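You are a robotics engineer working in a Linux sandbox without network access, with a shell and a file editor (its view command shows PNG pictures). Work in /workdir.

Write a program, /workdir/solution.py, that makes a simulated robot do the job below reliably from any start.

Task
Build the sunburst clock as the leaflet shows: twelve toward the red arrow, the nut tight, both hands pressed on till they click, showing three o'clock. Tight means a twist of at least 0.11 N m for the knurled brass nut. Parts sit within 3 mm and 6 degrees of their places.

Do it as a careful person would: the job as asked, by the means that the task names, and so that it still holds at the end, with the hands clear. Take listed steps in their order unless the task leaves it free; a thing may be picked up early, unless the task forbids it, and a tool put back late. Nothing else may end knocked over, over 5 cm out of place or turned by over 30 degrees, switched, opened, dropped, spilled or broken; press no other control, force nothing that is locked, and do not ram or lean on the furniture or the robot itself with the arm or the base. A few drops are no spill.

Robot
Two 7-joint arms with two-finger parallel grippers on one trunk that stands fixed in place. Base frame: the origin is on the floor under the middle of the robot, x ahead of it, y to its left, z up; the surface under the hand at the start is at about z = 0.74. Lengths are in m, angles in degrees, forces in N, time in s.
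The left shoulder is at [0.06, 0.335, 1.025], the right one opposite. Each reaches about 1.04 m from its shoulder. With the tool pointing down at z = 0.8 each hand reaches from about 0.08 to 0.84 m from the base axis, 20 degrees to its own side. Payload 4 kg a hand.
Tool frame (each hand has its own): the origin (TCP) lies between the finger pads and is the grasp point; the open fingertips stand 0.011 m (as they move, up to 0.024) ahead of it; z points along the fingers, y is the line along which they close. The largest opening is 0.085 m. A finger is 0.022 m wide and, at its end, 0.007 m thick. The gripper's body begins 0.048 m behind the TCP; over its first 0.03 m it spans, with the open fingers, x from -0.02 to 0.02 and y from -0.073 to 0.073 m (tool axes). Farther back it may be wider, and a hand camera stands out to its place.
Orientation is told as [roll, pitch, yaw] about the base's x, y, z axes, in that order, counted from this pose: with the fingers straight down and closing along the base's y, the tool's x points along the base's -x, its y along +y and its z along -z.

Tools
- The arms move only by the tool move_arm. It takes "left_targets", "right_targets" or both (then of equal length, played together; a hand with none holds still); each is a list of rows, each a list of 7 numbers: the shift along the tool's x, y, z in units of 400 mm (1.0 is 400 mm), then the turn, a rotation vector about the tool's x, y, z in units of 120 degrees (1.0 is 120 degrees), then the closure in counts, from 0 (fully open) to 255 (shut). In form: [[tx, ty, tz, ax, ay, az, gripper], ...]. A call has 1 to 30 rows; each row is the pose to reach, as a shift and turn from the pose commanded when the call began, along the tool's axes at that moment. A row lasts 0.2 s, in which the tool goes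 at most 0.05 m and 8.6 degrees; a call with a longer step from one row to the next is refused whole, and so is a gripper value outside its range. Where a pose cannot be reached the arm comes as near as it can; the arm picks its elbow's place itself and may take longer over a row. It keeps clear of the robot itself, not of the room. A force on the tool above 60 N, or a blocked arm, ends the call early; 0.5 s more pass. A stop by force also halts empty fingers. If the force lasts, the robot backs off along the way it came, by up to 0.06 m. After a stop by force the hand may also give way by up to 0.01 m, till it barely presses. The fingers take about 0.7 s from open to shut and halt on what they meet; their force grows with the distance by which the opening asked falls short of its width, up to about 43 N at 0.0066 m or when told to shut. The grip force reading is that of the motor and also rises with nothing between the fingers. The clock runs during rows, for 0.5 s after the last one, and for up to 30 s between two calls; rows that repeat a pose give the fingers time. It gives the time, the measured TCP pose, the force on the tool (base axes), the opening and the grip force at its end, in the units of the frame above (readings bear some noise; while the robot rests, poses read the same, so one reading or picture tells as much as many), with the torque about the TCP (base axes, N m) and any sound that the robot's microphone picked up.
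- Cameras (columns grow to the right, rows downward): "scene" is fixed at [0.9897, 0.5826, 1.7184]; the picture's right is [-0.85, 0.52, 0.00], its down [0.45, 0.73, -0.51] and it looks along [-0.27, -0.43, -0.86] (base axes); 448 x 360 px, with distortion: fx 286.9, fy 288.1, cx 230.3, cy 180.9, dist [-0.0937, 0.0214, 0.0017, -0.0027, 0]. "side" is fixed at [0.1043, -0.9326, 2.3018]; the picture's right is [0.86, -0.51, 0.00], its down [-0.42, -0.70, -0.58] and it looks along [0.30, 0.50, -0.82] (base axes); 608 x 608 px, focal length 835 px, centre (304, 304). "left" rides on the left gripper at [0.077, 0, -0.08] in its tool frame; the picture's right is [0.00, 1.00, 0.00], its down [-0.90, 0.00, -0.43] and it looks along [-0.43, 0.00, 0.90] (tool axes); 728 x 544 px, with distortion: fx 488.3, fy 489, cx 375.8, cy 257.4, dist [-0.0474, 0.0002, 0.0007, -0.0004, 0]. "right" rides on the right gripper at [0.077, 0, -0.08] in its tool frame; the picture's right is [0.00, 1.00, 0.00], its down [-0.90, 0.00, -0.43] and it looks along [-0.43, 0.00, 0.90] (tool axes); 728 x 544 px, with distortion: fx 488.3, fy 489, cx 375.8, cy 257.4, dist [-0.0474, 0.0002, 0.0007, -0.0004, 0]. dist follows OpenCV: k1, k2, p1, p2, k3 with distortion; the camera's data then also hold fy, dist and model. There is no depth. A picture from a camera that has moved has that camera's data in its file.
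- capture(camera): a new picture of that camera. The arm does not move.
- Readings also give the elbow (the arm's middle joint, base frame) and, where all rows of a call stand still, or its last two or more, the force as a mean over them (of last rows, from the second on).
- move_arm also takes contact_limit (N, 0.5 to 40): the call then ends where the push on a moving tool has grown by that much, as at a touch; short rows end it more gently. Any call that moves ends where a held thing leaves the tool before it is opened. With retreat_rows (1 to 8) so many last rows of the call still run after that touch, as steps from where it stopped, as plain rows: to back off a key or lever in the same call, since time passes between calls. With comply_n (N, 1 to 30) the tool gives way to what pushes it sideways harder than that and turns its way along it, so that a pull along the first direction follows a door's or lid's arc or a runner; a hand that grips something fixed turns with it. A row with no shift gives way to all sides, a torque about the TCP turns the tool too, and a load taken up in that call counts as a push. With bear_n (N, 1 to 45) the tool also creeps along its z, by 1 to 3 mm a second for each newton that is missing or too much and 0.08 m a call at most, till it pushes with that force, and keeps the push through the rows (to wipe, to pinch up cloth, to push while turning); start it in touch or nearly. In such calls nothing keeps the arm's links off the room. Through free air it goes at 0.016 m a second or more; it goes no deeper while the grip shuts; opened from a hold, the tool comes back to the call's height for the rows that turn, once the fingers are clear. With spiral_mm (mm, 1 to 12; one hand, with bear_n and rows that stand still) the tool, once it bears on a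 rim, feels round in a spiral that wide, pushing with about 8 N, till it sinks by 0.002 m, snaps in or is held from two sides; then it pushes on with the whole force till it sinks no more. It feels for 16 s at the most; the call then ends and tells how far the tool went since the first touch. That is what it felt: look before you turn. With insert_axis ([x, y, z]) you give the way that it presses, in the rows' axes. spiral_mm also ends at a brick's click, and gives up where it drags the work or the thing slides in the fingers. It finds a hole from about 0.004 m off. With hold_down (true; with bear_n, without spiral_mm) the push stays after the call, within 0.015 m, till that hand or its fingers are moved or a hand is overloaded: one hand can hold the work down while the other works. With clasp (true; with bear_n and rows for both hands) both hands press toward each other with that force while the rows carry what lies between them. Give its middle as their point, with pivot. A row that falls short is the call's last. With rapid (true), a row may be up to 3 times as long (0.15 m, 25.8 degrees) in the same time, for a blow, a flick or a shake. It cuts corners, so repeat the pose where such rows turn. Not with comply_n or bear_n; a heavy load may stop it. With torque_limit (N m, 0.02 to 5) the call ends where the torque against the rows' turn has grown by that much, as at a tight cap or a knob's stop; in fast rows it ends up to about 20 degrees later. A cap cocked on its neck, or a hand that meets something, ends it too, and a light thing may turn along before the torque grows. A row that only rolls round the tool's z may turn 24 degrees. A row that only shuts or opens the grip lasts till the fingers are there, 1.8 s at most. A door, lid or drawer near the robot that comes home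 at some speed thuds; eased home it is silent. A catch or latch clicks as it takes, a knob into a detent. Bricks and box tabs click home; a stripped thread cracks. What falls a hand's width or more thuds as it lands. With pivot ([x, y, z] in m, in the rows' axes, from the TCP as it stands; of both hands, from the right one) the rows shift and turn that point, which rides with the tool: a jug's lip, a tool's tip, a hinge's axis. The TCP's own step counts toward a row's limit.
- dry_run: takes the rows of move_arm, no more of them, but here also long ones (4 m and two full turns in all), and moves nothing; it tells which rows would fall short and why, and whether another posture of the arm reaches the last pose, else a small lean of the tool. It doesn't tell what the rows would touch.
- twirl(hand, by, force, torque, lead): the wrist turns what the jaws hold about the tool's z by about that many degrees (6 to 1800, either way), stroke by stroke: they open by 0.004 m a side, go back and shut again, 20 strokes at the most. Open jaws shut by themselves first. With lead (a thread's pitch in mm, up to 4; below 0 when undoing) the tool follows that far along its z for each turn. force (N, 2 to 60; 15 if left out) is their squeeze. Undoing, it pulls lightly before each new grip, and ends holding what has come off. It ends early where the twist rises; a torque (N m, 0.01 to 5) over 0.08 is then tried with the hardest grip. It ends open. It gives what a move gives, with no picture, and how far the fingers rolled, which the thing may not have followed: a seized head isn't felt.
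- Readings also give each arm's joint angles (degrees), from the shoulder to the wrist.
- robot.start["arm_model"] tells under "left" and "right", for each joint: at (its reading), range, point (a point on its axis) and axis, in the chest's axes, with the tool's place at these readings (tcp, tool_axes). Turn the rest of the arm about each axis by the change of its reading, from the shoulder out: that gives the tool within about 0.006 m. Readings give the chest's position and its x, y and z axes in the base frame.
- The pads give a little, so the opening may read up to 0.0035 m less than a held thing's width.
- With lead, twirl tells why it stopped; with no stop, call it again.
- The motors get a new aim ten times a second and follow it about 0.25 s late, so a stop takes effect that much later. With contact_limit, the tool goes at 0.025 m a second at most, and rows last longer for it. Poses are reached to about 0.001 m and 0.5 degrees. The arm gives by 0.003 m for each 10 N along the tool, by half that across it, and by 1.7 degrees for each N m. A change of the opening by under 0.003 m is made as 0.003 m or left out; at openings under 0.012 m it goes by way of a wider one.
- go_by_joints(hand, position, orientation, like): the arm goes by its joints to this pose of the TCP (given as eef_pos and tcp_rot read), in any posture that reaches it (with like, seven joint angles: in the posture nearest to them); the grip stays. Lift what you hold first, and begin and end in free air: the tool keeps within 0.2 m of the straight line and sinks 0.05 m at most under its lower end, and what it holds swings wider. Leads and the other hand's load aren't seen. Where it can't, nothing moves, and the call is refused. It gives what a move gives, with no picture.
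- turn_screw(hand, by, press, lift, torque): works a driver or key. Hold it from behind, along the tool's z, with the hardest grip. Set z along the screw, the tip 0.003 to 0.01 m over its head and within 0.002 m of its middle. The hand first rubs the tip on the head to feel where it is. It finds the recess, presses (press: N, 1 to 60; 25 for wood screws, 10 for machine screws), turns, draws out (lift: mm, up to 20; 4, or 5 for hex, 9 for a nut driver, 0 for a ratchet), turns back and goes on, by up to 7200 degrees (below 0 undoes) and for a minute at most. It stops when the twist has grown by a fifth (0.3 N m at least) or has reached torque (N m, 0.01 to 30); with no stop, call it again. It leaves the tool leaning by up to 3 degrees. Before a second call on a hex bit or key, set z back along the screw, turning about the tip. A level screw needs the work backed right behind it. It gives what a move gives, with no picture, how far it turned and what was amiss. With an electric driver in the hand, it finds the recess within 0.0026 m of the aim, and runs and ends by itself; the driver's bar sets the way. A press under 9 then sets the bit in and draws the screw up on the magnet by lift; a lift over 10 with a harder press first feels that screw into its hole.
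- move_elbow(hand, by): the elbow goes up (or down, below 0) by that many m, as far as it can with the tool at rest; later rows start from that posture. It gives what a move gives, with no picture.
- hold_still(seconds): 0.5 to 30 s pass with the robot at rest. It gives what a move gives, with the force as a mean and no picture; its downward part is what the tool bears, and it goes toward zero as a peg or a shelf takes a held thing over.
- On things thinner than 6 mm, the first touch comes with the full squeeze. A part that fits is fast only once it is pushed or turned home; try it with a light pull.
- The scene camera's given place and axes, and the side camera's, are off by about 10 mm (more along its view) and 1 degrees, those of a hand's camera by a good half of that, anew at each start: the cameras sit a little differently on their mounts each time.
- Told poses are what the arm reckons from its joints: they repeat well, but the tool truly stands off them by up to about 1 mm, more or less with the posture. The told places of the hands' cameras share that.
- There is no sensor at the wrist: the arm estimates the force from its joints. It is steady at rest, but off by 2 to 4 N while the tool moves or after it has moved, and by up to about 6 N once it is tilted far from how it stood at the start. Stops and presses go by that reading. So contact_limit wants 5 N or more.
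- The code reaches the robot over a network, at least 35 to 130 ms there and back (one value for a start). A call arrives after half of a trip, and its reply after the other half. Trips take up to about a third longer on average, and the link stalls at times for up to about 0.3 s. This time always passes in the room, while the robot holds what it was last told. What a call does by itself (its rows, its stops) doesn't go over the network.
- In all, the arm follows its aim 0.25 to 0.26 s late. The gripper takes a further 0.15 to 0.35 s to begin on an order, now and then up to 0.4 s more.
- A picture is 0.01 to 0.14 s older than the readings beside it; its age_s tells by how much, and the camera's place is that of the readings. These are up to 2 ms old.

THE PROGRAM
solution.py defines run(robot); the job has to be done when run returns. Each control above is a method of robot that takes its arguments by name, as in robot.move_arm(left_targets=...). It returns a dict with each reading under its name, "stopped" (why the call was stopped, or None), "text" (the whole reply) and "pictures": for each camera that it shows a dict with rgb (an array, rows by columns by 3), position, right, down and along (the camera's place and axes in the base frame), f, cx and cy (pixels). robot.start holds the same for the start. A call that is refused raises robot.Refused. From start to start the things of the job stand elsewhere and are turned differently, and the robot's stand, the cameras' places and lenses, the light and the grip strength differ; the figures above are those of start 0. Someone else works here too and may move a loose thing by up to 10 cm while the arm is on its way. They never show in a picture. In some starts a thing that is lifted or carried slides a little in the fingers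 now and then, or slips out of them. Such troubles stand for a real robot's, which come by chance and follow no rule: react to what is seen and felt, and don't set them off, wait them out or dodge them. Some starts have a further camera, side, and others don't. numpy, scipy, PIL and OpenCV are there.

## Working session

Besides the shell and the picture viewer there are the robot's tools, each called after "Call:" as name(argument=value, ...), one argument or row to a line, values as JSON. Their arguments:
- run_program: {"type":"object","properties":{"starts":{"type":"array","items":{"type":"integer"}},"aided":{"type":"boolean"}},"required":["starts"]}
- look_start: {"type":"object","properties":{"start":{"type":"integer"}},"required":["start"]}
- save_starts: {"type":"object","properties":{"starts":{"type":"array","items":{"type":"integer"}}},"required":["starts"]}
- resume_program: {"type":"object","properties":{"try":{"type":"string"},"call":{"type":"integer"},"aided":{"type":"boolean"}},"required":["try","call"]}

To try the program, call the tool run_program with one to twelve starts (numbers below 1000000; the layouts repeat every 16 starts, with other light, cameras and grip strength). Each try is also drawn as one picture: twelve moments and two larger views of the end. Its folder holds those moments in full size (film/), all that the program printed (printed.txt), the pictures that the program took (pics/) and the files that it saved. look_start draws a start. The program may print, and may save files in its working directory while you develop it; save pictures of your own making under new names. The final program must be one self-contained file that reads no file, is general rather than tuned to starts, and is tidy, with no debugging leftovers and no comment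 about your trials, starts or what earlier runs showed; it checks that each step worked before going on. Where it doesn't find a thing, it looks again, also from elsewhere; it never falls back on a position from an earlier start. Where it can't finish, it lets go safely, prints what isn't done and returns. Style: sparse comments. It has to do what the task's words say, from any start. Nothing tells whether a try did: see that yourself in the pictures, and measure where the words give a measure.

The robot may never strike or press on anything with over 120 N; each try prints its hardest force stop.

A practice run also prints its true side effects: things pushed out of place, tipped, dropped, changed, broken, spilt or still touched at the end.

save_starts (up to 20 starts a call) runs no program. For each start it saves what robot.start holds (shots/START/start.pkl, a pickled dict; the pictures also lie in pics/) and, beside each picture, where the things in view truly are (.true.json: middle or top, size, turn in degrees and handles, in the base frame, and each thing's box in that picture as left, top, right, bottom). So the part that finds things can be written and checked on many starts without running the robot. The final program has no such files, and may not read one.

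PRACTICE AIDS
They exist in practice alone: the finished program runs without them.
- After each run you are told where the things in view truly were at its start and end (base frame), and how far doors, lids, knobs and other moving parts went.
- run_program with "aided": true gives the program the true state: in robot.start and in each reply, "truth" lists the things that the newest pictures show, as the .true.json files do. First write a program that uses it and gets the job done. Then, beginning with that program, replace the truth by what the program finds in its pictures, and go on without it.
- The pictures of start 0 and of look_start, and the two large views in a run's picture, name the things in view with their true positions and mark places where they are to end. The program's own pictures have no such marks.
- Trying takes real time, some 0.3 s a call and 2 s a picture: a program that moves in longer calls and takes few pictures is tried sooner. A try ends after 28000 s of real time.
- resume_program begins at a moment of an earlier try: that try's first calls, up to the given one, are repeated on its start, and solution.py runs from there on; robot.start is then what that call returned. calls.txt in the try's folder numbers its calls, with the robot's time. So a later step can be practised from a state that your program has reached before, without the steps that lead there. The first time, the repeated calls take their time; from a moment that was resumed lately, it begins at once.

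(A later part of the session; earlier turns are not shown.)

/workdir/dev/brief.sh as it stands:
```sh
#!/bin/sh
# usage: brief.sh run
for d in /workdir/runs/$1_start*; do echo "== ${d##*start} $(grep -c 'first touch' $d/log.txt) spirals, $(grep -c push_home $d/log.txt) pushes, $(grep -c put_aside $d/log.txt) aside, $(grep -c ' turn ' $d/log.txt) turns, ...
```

Call:
run_program(
  starts=[149,151,152,153,154,156,157],
)

```text
start 149: the program ran to its end; ended at 1428 s after 663 calls; force stops 0; side effects: none; picture: runs/041_start149/film.png
truly, at the start (base frame, m): long gold ray middle [0.642, 0.389, 0.758], turned -75.0 degrees; long gold ray middle [0.656, 0.339, 0.758], turned -75.0 degrees; long gold ray middle [0.67, 0.289, 0.758], turned -75.0 degrees; long gold ray middle [0.683, 0.239, 0.758], turned -75.0 degrees; short brown ray middle [0.595, -0.183, 0.758], turned -90.0 degrees; short brown ray middle [0.595, -0.235, 0.758], turned -90.0 degrees; short brown ray middle [0.595, -0.287, 0.758], turned -90.0 degrees; short brown ray middle [0.595, -0.339, 0.758], turned -90.0 degrees; clock dial middle [0.878, 0.293, 0.747], turned 153.0 degrees; plaited bezel middle [0.745, -0.257, 0.746], turned 105.0 degrees; knurled brass nut middle [0.61, 0.07, 0.744], turned -97.0 degrees; short red hand middle [0.594, 0.001, 0.744], turned 62.0 degrees; long black hand middle [0.631, -0.064, 0.744], turned -69.0 degrees; ray rest middle [0.592, -0.261, 0.749], turned -90.0 degrees
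truly, at the end (base frame, m): long gold ray middle [0.745, 0.151, 0.763], turned 0.0 degrees; long gold ray middle [0.646, 0.048, 0.765], turned 91.0 degrees; long gold ray middle [0.747, -0.049, 0.766], turned -178.0 degrees; long gold ray middle [0.845, 0.051, 0.766], turned -88.0 degrees; short brown ray middle [0.805, 0.11, 0.766], turned -42.0 degrees; short brown ray middle [0.684, -0.011, 0.765], turned 134.0 degrees; short brown ray middle [0.686, 0.109, 0.767], turned 45.0 degrees; short brown ray middle [0.805, -0.008, 0.765], turned -134.0 degrees; clock dial middle [0.746, 0.05, 0.784], turned -90.0 degrees; plaited bezel middle [0.745, 0.052, 0.784], turned -138.0 degrees; knurled brass nut middle [0.746, 0.05, 0.795], turned -13.0 degrees; short red hand middle [0.746, 0.036, 0.805], turned -89.0 degrees; long black hand middle [0.767, 0.051, 0.813], turned -87.0 degrees; ray rest middle [0.592, -0.26, 0.749], turned -90.0 degrees; ray rest middle [0.66, 0.313, 0.749], turned -75.0 degrees
461 Trying again: the grip missed (short brown rays)
938 Trying again: the nut could not be turned
983 Trying again: the nut could not be turned
1428 The clock is built.

start 151: the program ran to its end; ended at 889 s after 509 calls; force stops 0; side effects: none; picture: runs/041_start151/film.png
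truly, at the start (base frame, m): long gold ray middle [0.606, 0.392, 0.758], turned -99.0 degrees; long gold ray middle [0.598, 0.341, 0.758], turned -99.0 degrees; long gold ray middle [0.59, 0.29, 0.758], turned -99.0 degrees; long gold ray middle [0.581, 0.238, 0.758], turned -99.0 degrees; short brown ray middle [0.594, -0.172, 0.758], turned -92.0 degrees; short brown ray middle [0.592, -0.224, 0.758], turned -92.0 degrees; short brown ray middle [0.59, -0.276, 0.758], turned -92.0 degrees; short brown ray middle [0.589, -0.328, 0.758], turned -92.0 degrees; clock dial middle [0.815, 0.267, 0.747], turned 46.0 degrees; plaited bezel middle [0.76, -0.409, 0.746], turned -132.0 degrees; knurled brass nut middle [0.748, 0.478, 0.744], turned 168.0 degrees; short red hand middle [0.662, -0.173, 0.744], turned -99.0 degrees; long black hand middle [0.781, -0.093, 0.744], turned 63.0 degrees; clock hub middle [0.695, 0.05, 0.778], turned -90.0 degrees; ray rest middle [0.591, 0.316, 0.749], turned -99.0 degrees; ray rest middle [0.589, -0.25, 0.749], turned -92.0 degrees
truly, at the end (base frame, m): long gold ray middle [0.697, 0.148, 0.764], turned -2.0 degrees; long gold ray middle [0.696, -0.049, 0.766], turned -179.0 degrees; long gold ray middle [0.597, 0.05, 0.765], turned 89.0 degrees; long gold ray middle [0.794, 0.049, 0.766], turned -90.0 degrees; short brown ray middle [0.754, -0.01, 0.765], turned -135.0 degrees; short brown ray middle [0.756, 0.108, 0.766], turned -48.0 degrees; short brown ray middle [0.637, -0.009, 0.765], turned 140.0 degrees; short brown ray middle [0.638, 0.109, 0.767], turned 44.0 degrees; clock dial middle [0.696, 0.05, 0.784], turned -90.0 degrees; plaited bezel middle [0.696, 0.049, 0.784], turned -82.0 degrees; knurled brass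 nut middle [0.695, 0.05, 0.795], turned 116.0 degrees; short red hand middle [0.695, 0.036, 0.805], turned -90.0 degrees; long black hand middle [0.717, 0.049, 0.813], turned -92.0 degrees; ray rest middle [0.59, 0.315, 0.749], turned -99.0 degrees; ray rest middle [0.589, -0.25, 0.749], turned -92.0 degrees
411 Trying again: the grip missed (dial)
890 The clock is built.

start 152: the program ran to its end; ended at 799 s after 452 calls; force stops 0; side effects: none; picture: runs/041_start152/film.png
truly, at the start (base frame, m): long gold ray middle [0.606, 0.38, 0.758], turned -92.0 degrees; long gold ray middle [0.605, 0.328, 0.758], turned -92.0 degrees; long gold ray middle [0.603, 0.276, 0.758], turned -92.0 degrees; long gold ray middle [0.602, 0.224, 0.758], turned -92.0 degrees; short brown ray middle [0.544, -0.204, 0.758], turned -60.0 degrees; short brown ray middle [0.57, -0.249, 0.758], turned -60.0 degrees; short brown ray middle [0.596, -0.294, 0.758], turned -60.0 degrees; short brown ray middle [0.621, -0.339, 0.758], turned -60.0 degrees; clock dial middle [0.82, 0.216, 0.747], turned 146.0 degrees; plaited bezel middle [0.781, -0.202, 0.746], turned -41.0 degrees; knurled brass nut middle [0.785, 0.46, 0.744], turned 77.0 degrees; short red hand middle [0.612, -0.071, 0.744], turned 105.0 degrees; long black hand middle [0.715, -0.348, 0.744], turned 39.0 degrees; ray rest middle [0.58, -0.273, 0.749], turned -60.0 degrees; ray rest middle [0.601, 0.302, 0.749], turned -92.0 degrees; clock hub middle [0.695, 0.05, 0.778], turned -90.0 degrees
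truly, at the end (base frame, m): long gold ray middle [0.697, 0.148, 0.764], turned -3.0 degrees; long gold ray middle [0.697, -0.05, 0.766], turned -179.0 degrees; long gold ray middle [0.597, 0.048, 0.765], turned 93.0 degrees; long gold ray middle [0.795, 0.049, 0.766], turned -89.0 degrees; short brown ray middle [0.755, 0.108, 0.766], turned -47.0 degrees; short brown ray middle [0.755, -0.01, 0.765], turned -136.0 degrees; short brown ray middle [0.637, -0.01, 0.765], turned 137.0 degrees; short brown ray middle [0.638, 0.108, 0.767], turned 44.0 degrees; clock dial middle [0.697, 0.049, 0.784], turned -89.0 degrees; plaited bezel middle [0.696, 0.049, 0.784], turned -51.0 degrees; knurled brass nut middle [0.696, 0.049, 0.795], turned -20.0 degrees; short red hand middle [0.696, 0.036, 0.805], turned -88.0 degrees; long black hand middle [0.717, 0.049, 0.813], turned -91.0 degrees; ray rest middle [0.601, 0.301, 0.749], turned -92.0 degrees; ray rest middle [0.578, -0.272, 0.749], turned -60.0 degrees
799 The clock is built.

start 153: the program ran to its end; ended at 774 s after 441 calls; force stops 0; side effects: none; picture: runs/041_start153/film.png
truly, at the start (base frame, m): long gold ray middle [0.627, 0.393, 0.758], turned -103.0 degrees; long gold ray middle [0.615, 0.342, 0.758], turned -103.0 degrees; long gold ray middle [0.603, 0.291, 0.758], turned -103.0 degrees; long gold ray middle [0.591, 0.241, 0.758], turned -103.0 degrees; short brown ray middle [0.533, -0.101, 0.758], turned -90.0 degrees; short brown ray middle [0.533, -0.153, 0.758], turned -90.0 degrees; short brown ray middle [0.532, -0.205, 0.758], turned -90.0 degrees; short brown ray middle [0.532, -0.257, 0.758], turned -90.0 degrees; clock dial middle [0.793, 0.206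, 0.747], turned -171.0 degrees; plaited bezel middle [0.774, -0.174, 0.746], turned -61.0 degrees; knurled brass nut middle [0.829, 0.298, 0.744], turned 89.0 degrees; short red hand middle [0.524, -0.031, 0.744], turned 102.0 degrees; long black hand middle [0.629, -0.432, 0.744], turned -118.0 degrees; ray rest middle [0.53, -0.179, 0.749], turned -90.0 degrees; ray rest middle [0.607, 0.317, 0.749], turned -103.0 degrees; clock hub middle [0.695, 0.05, 0.778], turned -90.0 degrees
truly, at the end (base frame, m): long gold ray middle [0.694, 0.148, 0.764], turned 1.0 degrees; long gold ray middle [0.697, -0.049, 0.766], turned -178.0 degrees; long gold ray middle [0.597, 0.048, 0.765], turned 90.0 degrees; long gold ray middle [0.795, 0.051, 0.766], turned -87.0 degrees; short brown ray middle [0.754, 0.108, 0.766], turned -43.0 degrees; short brown ray middle [0.755, -0.009, 0.765], turned -137.0 degrees; short brown ray middle [0.637, 0.108, 0.767], turned 45.0 degrees; short brown ray middle [0.637, -0.009, 0.765], turned 135.0 degrees; clock dial middle [0.696, 0.05, 0.784], turned -89.0 degrees; plaited bezel middle [0.696, 0.049, 0.784], turned -39.0 degrees; knurled brass nut middle [0.696, 0.049, 0.795], turned -36.0 degrees; short red hand middle [0.696, 0.036, 0.805], turned -88.0 degrees; long black hand middle [0.717, 0.049, 0.813], turned -90.0 degrees; ray rest middle [0.606, 0.318, 0.749], turned -103.0 degrees
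774 The clock is built.

start 154: the program ran to its end; ended at 863 s after 504 calls; force stops 0; side effects: none; picture: runs/041_start154/film.png
truly, at the start (base frame, m): long gold ray middle [0.656, 0.345, 0.758], turned -97.0 degrees; long gold ray middle [0.649, 0.293, 0.758], turned -97.0 degrees; long gold ray middle [0.643, 0.242, 0.758], turned -97.0 degrees; long gold ray middle [0.637, 0.19, 0.758], turned -97.0 degrees; short brown ray middle [0.568, -0.275, 0.758], turned -91.0 degrees; short brown ray middle [0.568, -0.327, 0.758], turned -91.0 degrees; short brown ray middle [0.567, -0.379, 0.758], turned -91.0 degrees; short brown ray middle [0.566, -0.431, 0.758], turned -91.0 degrees; clock dial middle [0.867, 0.168, 0.747], turned 164.0 degrees; plaited bezel middle [0.743, -0.273, 0.746], turned 9.0 degrees; knurled brass nut middle [0.816, 0.04, 0.744], turned 41.0 degrees; short red hand middle [0.613, -0.492, 0.744], turned 145.0 degrees; long black hand middle [0.585, -0.189, 0.744], turned 34.0 degrees; ray rest middle [0.565, -0.353, 0.749], turned -91.0 degrees; ray rest middle [0.644, 0.268, 0.749], turned -97.0 degrees; clock hub middle [0.695, -0.05, 0.778], turned -90.0 degrees
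truly, at the end (base frame, m): long gold ray middle [0.697, 0.05, 0.764], turned -2.0 degrees; long gold ray middle [0.597, -0.05, 0.765], turned 89.0 degrees; long gold ray middle [0.794, -0.049, 0.766], turned -88.0 degrees; long gold ray middle [0.696, -0.148, 0.766], turned -179.0 degrees; short brown ray middle [0.755, 0.009, 0.766], turned -46.0 degrees; short brown ray middle [0.637, -0.108, 0.765], turned 137.0 degrees; short brown ray middle [0.755, -0.108, 0.765], turned -134.0 degrees; short brown ray middle [0.637, 0.009, 0.767], turned 44.0 degrees; clock dial middle [0.696, -0.049, 0.784], turned -91.0 degrees; plaited bezel middle [0.696, -0.049, 0.784], turned 10.0 degrees; knurled brass nut middle [0.696, -0.05, 0.795], turned 62.0 degrees; short red hand middle [0.696, -0.063, 0.805], turned -90.0 degrees; long black hand middle [0.717, -0.049, 0.813], turned -88.0 degrees; ray rest middle [0.564, -0.353, 0.749], turned -91.0 degrees; ray rest middle [0.643, 0.268, 0.749], turned -97.0 degrees
142 ! go right [825. -52. 810.] -1 21 miss [57.  67.5 13.2] [ 0.4 -0.1 -1.8] [ 26.  67.  -6.  41.  14.  53. -37.]
142 Trying again: a part slipped from the fingers (long gold rays)
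863 The clock is built.

start 156: the program ran to its end; ended at 883 s after 489 calls; force stops 0; side effects: none; picture: runs/041_start156/film.png
truly, at the start (base frame, m): long gold ray middle [0.632, 0.383, 0.758], turned -101.0 degrees; long gold ray middle [0.622, 0.332, 0.758], turned -101.0 degrees; long gold ray middle [0.613, 0.281, 0.758], turned -101.0 degrees; long gold ray middle [0.603, 0.23, 0.758], turned -101.0 degrees; short brown ray middle [0.551, -0.222, 0.758], turned -87.0 degrees; short brown ray middle [0.554, -0.274, 0.758], turned -87.0 degrees; short brown ray middle [0.557, -0.326, 0.758], turned -87.0 degrees; short brown ray middle [0.56, -0.378, 0.758], turned -87.0 degrees; clock dial middle [0.837, 0.348, 0.747], turned 176.0 degrees; plaited bezel middle [0.749, -0.224, 0.746], turned -72.0 degrees; knurled brass nut middle [0.861, 0.456, 0.744], turned -154.0 degrees; short red hand middle [0.569, -0.016, 0.744], turned -132.0 degrees; long black hand middle [0.705, -0.056, 0.744], turned -111.0 degrees; ray rest middle [0.553, -0.3, 0.749], turned -87.0 degrees; ray rest middle [0.615, 0.307, 0.749], turned -101.0 degrees; clock hub middle [0.695, 0.05, 0.778], turned -90.0 degrees
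truly, at the end (base frame, m): long gold ray middle [0.696, 0.149, 0.764], turned 0.0 degrees; long gold ray middle [0.695, -0.049, 0.766], turned 178.0 degrees; long gold ray middle [0.597, 0.05, 0.765], turned 88.0 degrees; long gold ray middle [0.794, 0.05, 0.766], turned -89.0 degrees; short brown ray middle [0.753, 0.109, 0.766], turned -42.0 degrees; short brown ray middle [0.638, -0.01, 0.765], turned 137.0 degrees; short brown ray middle [0.637, 0.109, 0.767], turned 43.0 degrees; short brown ray middle [0.754, -0.009, 0.765], turned -136.0 degrees; clock dial middle [0.696, 0.05, 0.784], turned -90.0 degrees; plaited bezel middle [0.695, 0.05, 0.784], turned -30.0 degrees; knurled brass nut middle [0.696, 0.05, 0.795], turned -124.0 degrees; short red hand middle [0.695, 0.036, 0.805], turned -90.0 degrees; long black hand middle [0.717, 0.049, 0.813], turned -91.0 degrees; ray rest middle [0.552, -0.3, 0.749], turned -87.0 degrees; ray rest middle [0.614, 0.306, 0.749], turned -101.0 degrees
448 Trying again: the grip missed (dial)
802 Trying again: a part slid in the fingers (long black hand)
883 The clock is built.

start 157: the program ran to its end; ended at 786 s after 436 calls; force stops 0; side effects: none; picture: runs/041_start157/film.png
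truly, at the start (base frame, m): long gold ray middle [0.621, 0.37, 0.758], turned -87.0 degrees; long gold ray middle [0.624, 0.318, 0.758], turned -87.0 degrees; long gold ray middle [0.627, 0.266, 0.758], turned -87.0 degrees; long gold ray middle [0.63, 0.214, 0.758], turned -87.0 degrees; short brown ray middle [0.579, -0.062, 0.758], turned -80.0 degrees; short brown ray middle [0.588, -0.114, 0.758], turned -80.0 degrees; short brown ray middle [0.597, -0.165, 0.758], turned -80.0 degrees; short brown ray middle [0.606, -0.216, 0.758], turned -80.0 degrees; clock dial middle [0.789, 0.214, 0.747], turned 122.0 degrees; plaited bezel middle [0.788, -0.199, 0.746], turned -150.0 degrees; knurled brass nut middle [0.575, 0.469, 0.744], turned 101.0 degrees; short red hand middle [0.673, -0.463, 0.744], turned 35.0 degrees; long black hand middle [0.8, -0.359, 0.744], turned -26.0 degrees; ray rest middle [0.59, -0.14, 0.749], turned -80.0 degrees; clock hub middle [0.695, 0.05, 0.778], turned -90.0 degrees; ray rest middle [0.623, 0.291, 0.749], turned -87.0 degrees
truly, at the end (base frame, m): long gold ray middle [0.697, 0.149, 0.764], turned -3.0 degrees; long gold ray middle [0.697, -0.049, 0.766], turned -178.0 degrees; long gold ray middle [0.597, 0.049, 0.765], turned 90.0 degrees; long gold ray middle [0.795, 0.049, 0.766], turned -90.0 degrees; short brown ray middle [0.637, 0.108, 0.767], turned 45.0 degrees; short brown ray middle [0.754, -0.01, 0.765], turned -139.0 degrees; short brown ray middle [0.638, -0.009, 0.765], turned 136.0 degrees; short brown ray middle [0.756, 0.108, 0.766], turned -49.0 degrees; clock dial middle [0.697, 0.05, 0.784], turned -89.0 degrees; plaited bezel middle [0.697, 0.05, 0.784], turned -131.0 degrees; knurled brass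 nut middle [0.696, 0.05, 0.795], turned -32.0 degrees; short red hand middle [0.696, 0.036, 0.805], turned -90.0 degrees; long black hand middle [0.717, 0.05, 0.813], turned -91.0 degrees; ray rest middle [0.622, 0.291, 0.749], turned -86.0 degrees
786 The clock is built.
```

```bash
cd /workdir; dev/brief.sh 041; grep -v shot runs/041_start149/log.txt | sed -n '/ screw/,/take red/p' | cut -c1-200 | sed 's/ 0:.*dial:/ dial:/;s/stopped in row//; s/the commanded pose[^[]*\[/[/'; grep -v shot runs/041_start149/log.txt | grep -E "lane|shove|aside" | cut -c1-100; grep -v shot runs/041_start151/log.txt | grep -E "lane|shove" | cut -c1-100;  grep -v shot runs/041_start154/log.txt | grep -B5 -A18 "! go" | grep -v "^left\|^right\|^chest" | cut -c1-160
```

```text
== 149 1 spirals, 2 pushes, 2 aside, 3 turns, 0 loosen, 0 thuds, twist  peak MB 198
== 151 1 spirals, 0 pushes, 1 aside, 1 turns, 0 loosen, 0 thuds, twist  peak MB 202
== 152 1 spirals, 0 pushes, 1 aside, 0 turns, 0 loosen, 0 thuds, twist  peak MB 188
== 153 0 spirals, 0 pushes, 1 aside, 0 turns, 0 loosen, 0 thuds, twist  peak MB 194
== 154 0 spirals, 0 pushes, 1 aside, 3 turns, 0 loosen, 0 thuds, twist  peak MB 194
== 156 2 spirals, 0 pushes, 1 aside, 0 turns, 0 loosen, 0 thuds, twist  peak MB 188
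== 157 1 spirals, 0 pushes, 0 aside, 0 turns, 0 loosen, 0 thuds, twist  peak MB 192
 716 screw
 716 take nut l c0 [744  51 792] 5/5
      938  5 (left hand): the held thing left the tool; []
Trying again: the nut could not be turned
     hub [744.6  51.1] -1.0 dial:-0.6 bezel:1.8 nut:0.0
     stock long rest[659 314 741] short rest[ 593 -260  741] red[587 -11 741] black[ 706 -410  741] lacking []
 960 screw
 960 take nut l c0 [745  51 792] 5/5
      983  7 (left hand): the held thing left the tool; []
Trying again: the nut could not be turned
     hub [744.8  51. ] -0.8 dial:-0.6 bezel:1.8 nut:0.0
     stock long rest[659 314 741] short rest[ 592 -260  741] red[587 -10 741] black[ 706 -410  741] lacking []
1005 screw
1005 take nut l c0 [745  51 792] 5/5
     tighten 0.4 0.04 (-30, 32.7, 0.37) False
      1257  6 (left hand): the torque grew by the amount asked; []
     tighten 0.15 0.01 (-12, 32.4, -0.06) True
      1262  6 (left hand): the torque grew by the amount asked; []
     tighten 0.15 0.16 (-15, 32.7, 0.15) True
     hub [744.4  51.3] -0.3 dial:-1.0 bezel:1.6 nut:0.0
1270 take red l c6 [587 -10 741] 9/9
  83 put_aside nut
 119 put_aside black
     lane 133
     lane 133
     shove [852.  51. 866.] 27 [-0.4  2.6  0.1]
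     shove [852.  51. 852.] 27 [-0.7  2.2  0.9]
     shove [853.  51. 774.] 26 [-0.9  1.4  1.2]
     shove [909.  51. 773.] 38 [-2.2  1.8  1.8]
     shove [853.  51. 789.] 26 [-1.4  1.9 -0.1]
     shove [852.  51. 851.] 27 [-1.9  2.4  0.1]
     lane 177
     lane 158
     lane 158
     shove [829.  54. 866.] 23 [1.2 0.  0.1]
     shove [830.  54. 852.] 23 [1.  0.2 1.2]
     shove [830.  53. 774.] 21 [1.8 1.1 1.7]
     shove [866.  55. 775.] 29 [ 0.2 -0.2  0.9]
     shove [829.  54. 790.] 21 [0.2 1.4 1.3]
     shove [830.  54. 852.] 23 [ 0.8  2.1 -0.5]
     lane 185
 119 insert 0
     hub [694.4 -50.5] -0.1
 126 take long r c23 [636 190 757] 21/21
     again True [ 0.2 -0.8  0. ] -0.1
      142 stopped in row 8 (right hand): the held thing left the tool; the commanded pose is now the measured one []
! go right [825. -52. 810.] -1 21 miss [57.  67.5 13.2] [ 0.4 -0.1 -1.8] [ 26.  67.  -6.  41.  14.  53. -37.]
1]
stopped in row 8 (right hand): the held thing left the tool; the commanded pose is now the measured one
Trying again: a part slipped from the fingers (long gold rays)
     hub [694.3 -50.5] -0.1
     stock long rest[641 268 740] short rest[ 564 -353  740] dial[866 169 740] bezel[ 734 -453  740] long[655 345 757] long[642 242 757] long[648 293 757] long[
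 169 insert 0
     hub [694.8 -49.7] 0.0
 187 take long l c26 [642 242 757] 20/28
     again True [0.6 0.2 0. ] 0.0
```

```bash
cd /workdir && ls && wc -l src/*.py && cat dev/build.sh
```

```text
__pycache__
dev
pics
runs
shots
solution.py
src
start0
tmp
v
  265 src/a_geom.py
  258 src/b_view.py
  167 src/c_arm.py
  180 src/d_bench.py
  652 src/e_job.py
 1522 total
#!/bin/sh
cd /workdir
SRC="src/a_geom.py src/b_view.py src/c_arm.py src/d_bench.py src/e_job.py"
case "$1" in
 final) cat $SRC > solution.py;;
 log) cat $SRC dev/log.py > solution.py;;
 *) cat $SRC dev/log.py "$1" > solution.py;;
esac
python3 -m py_compile solution.py && wc -l solution.py
```

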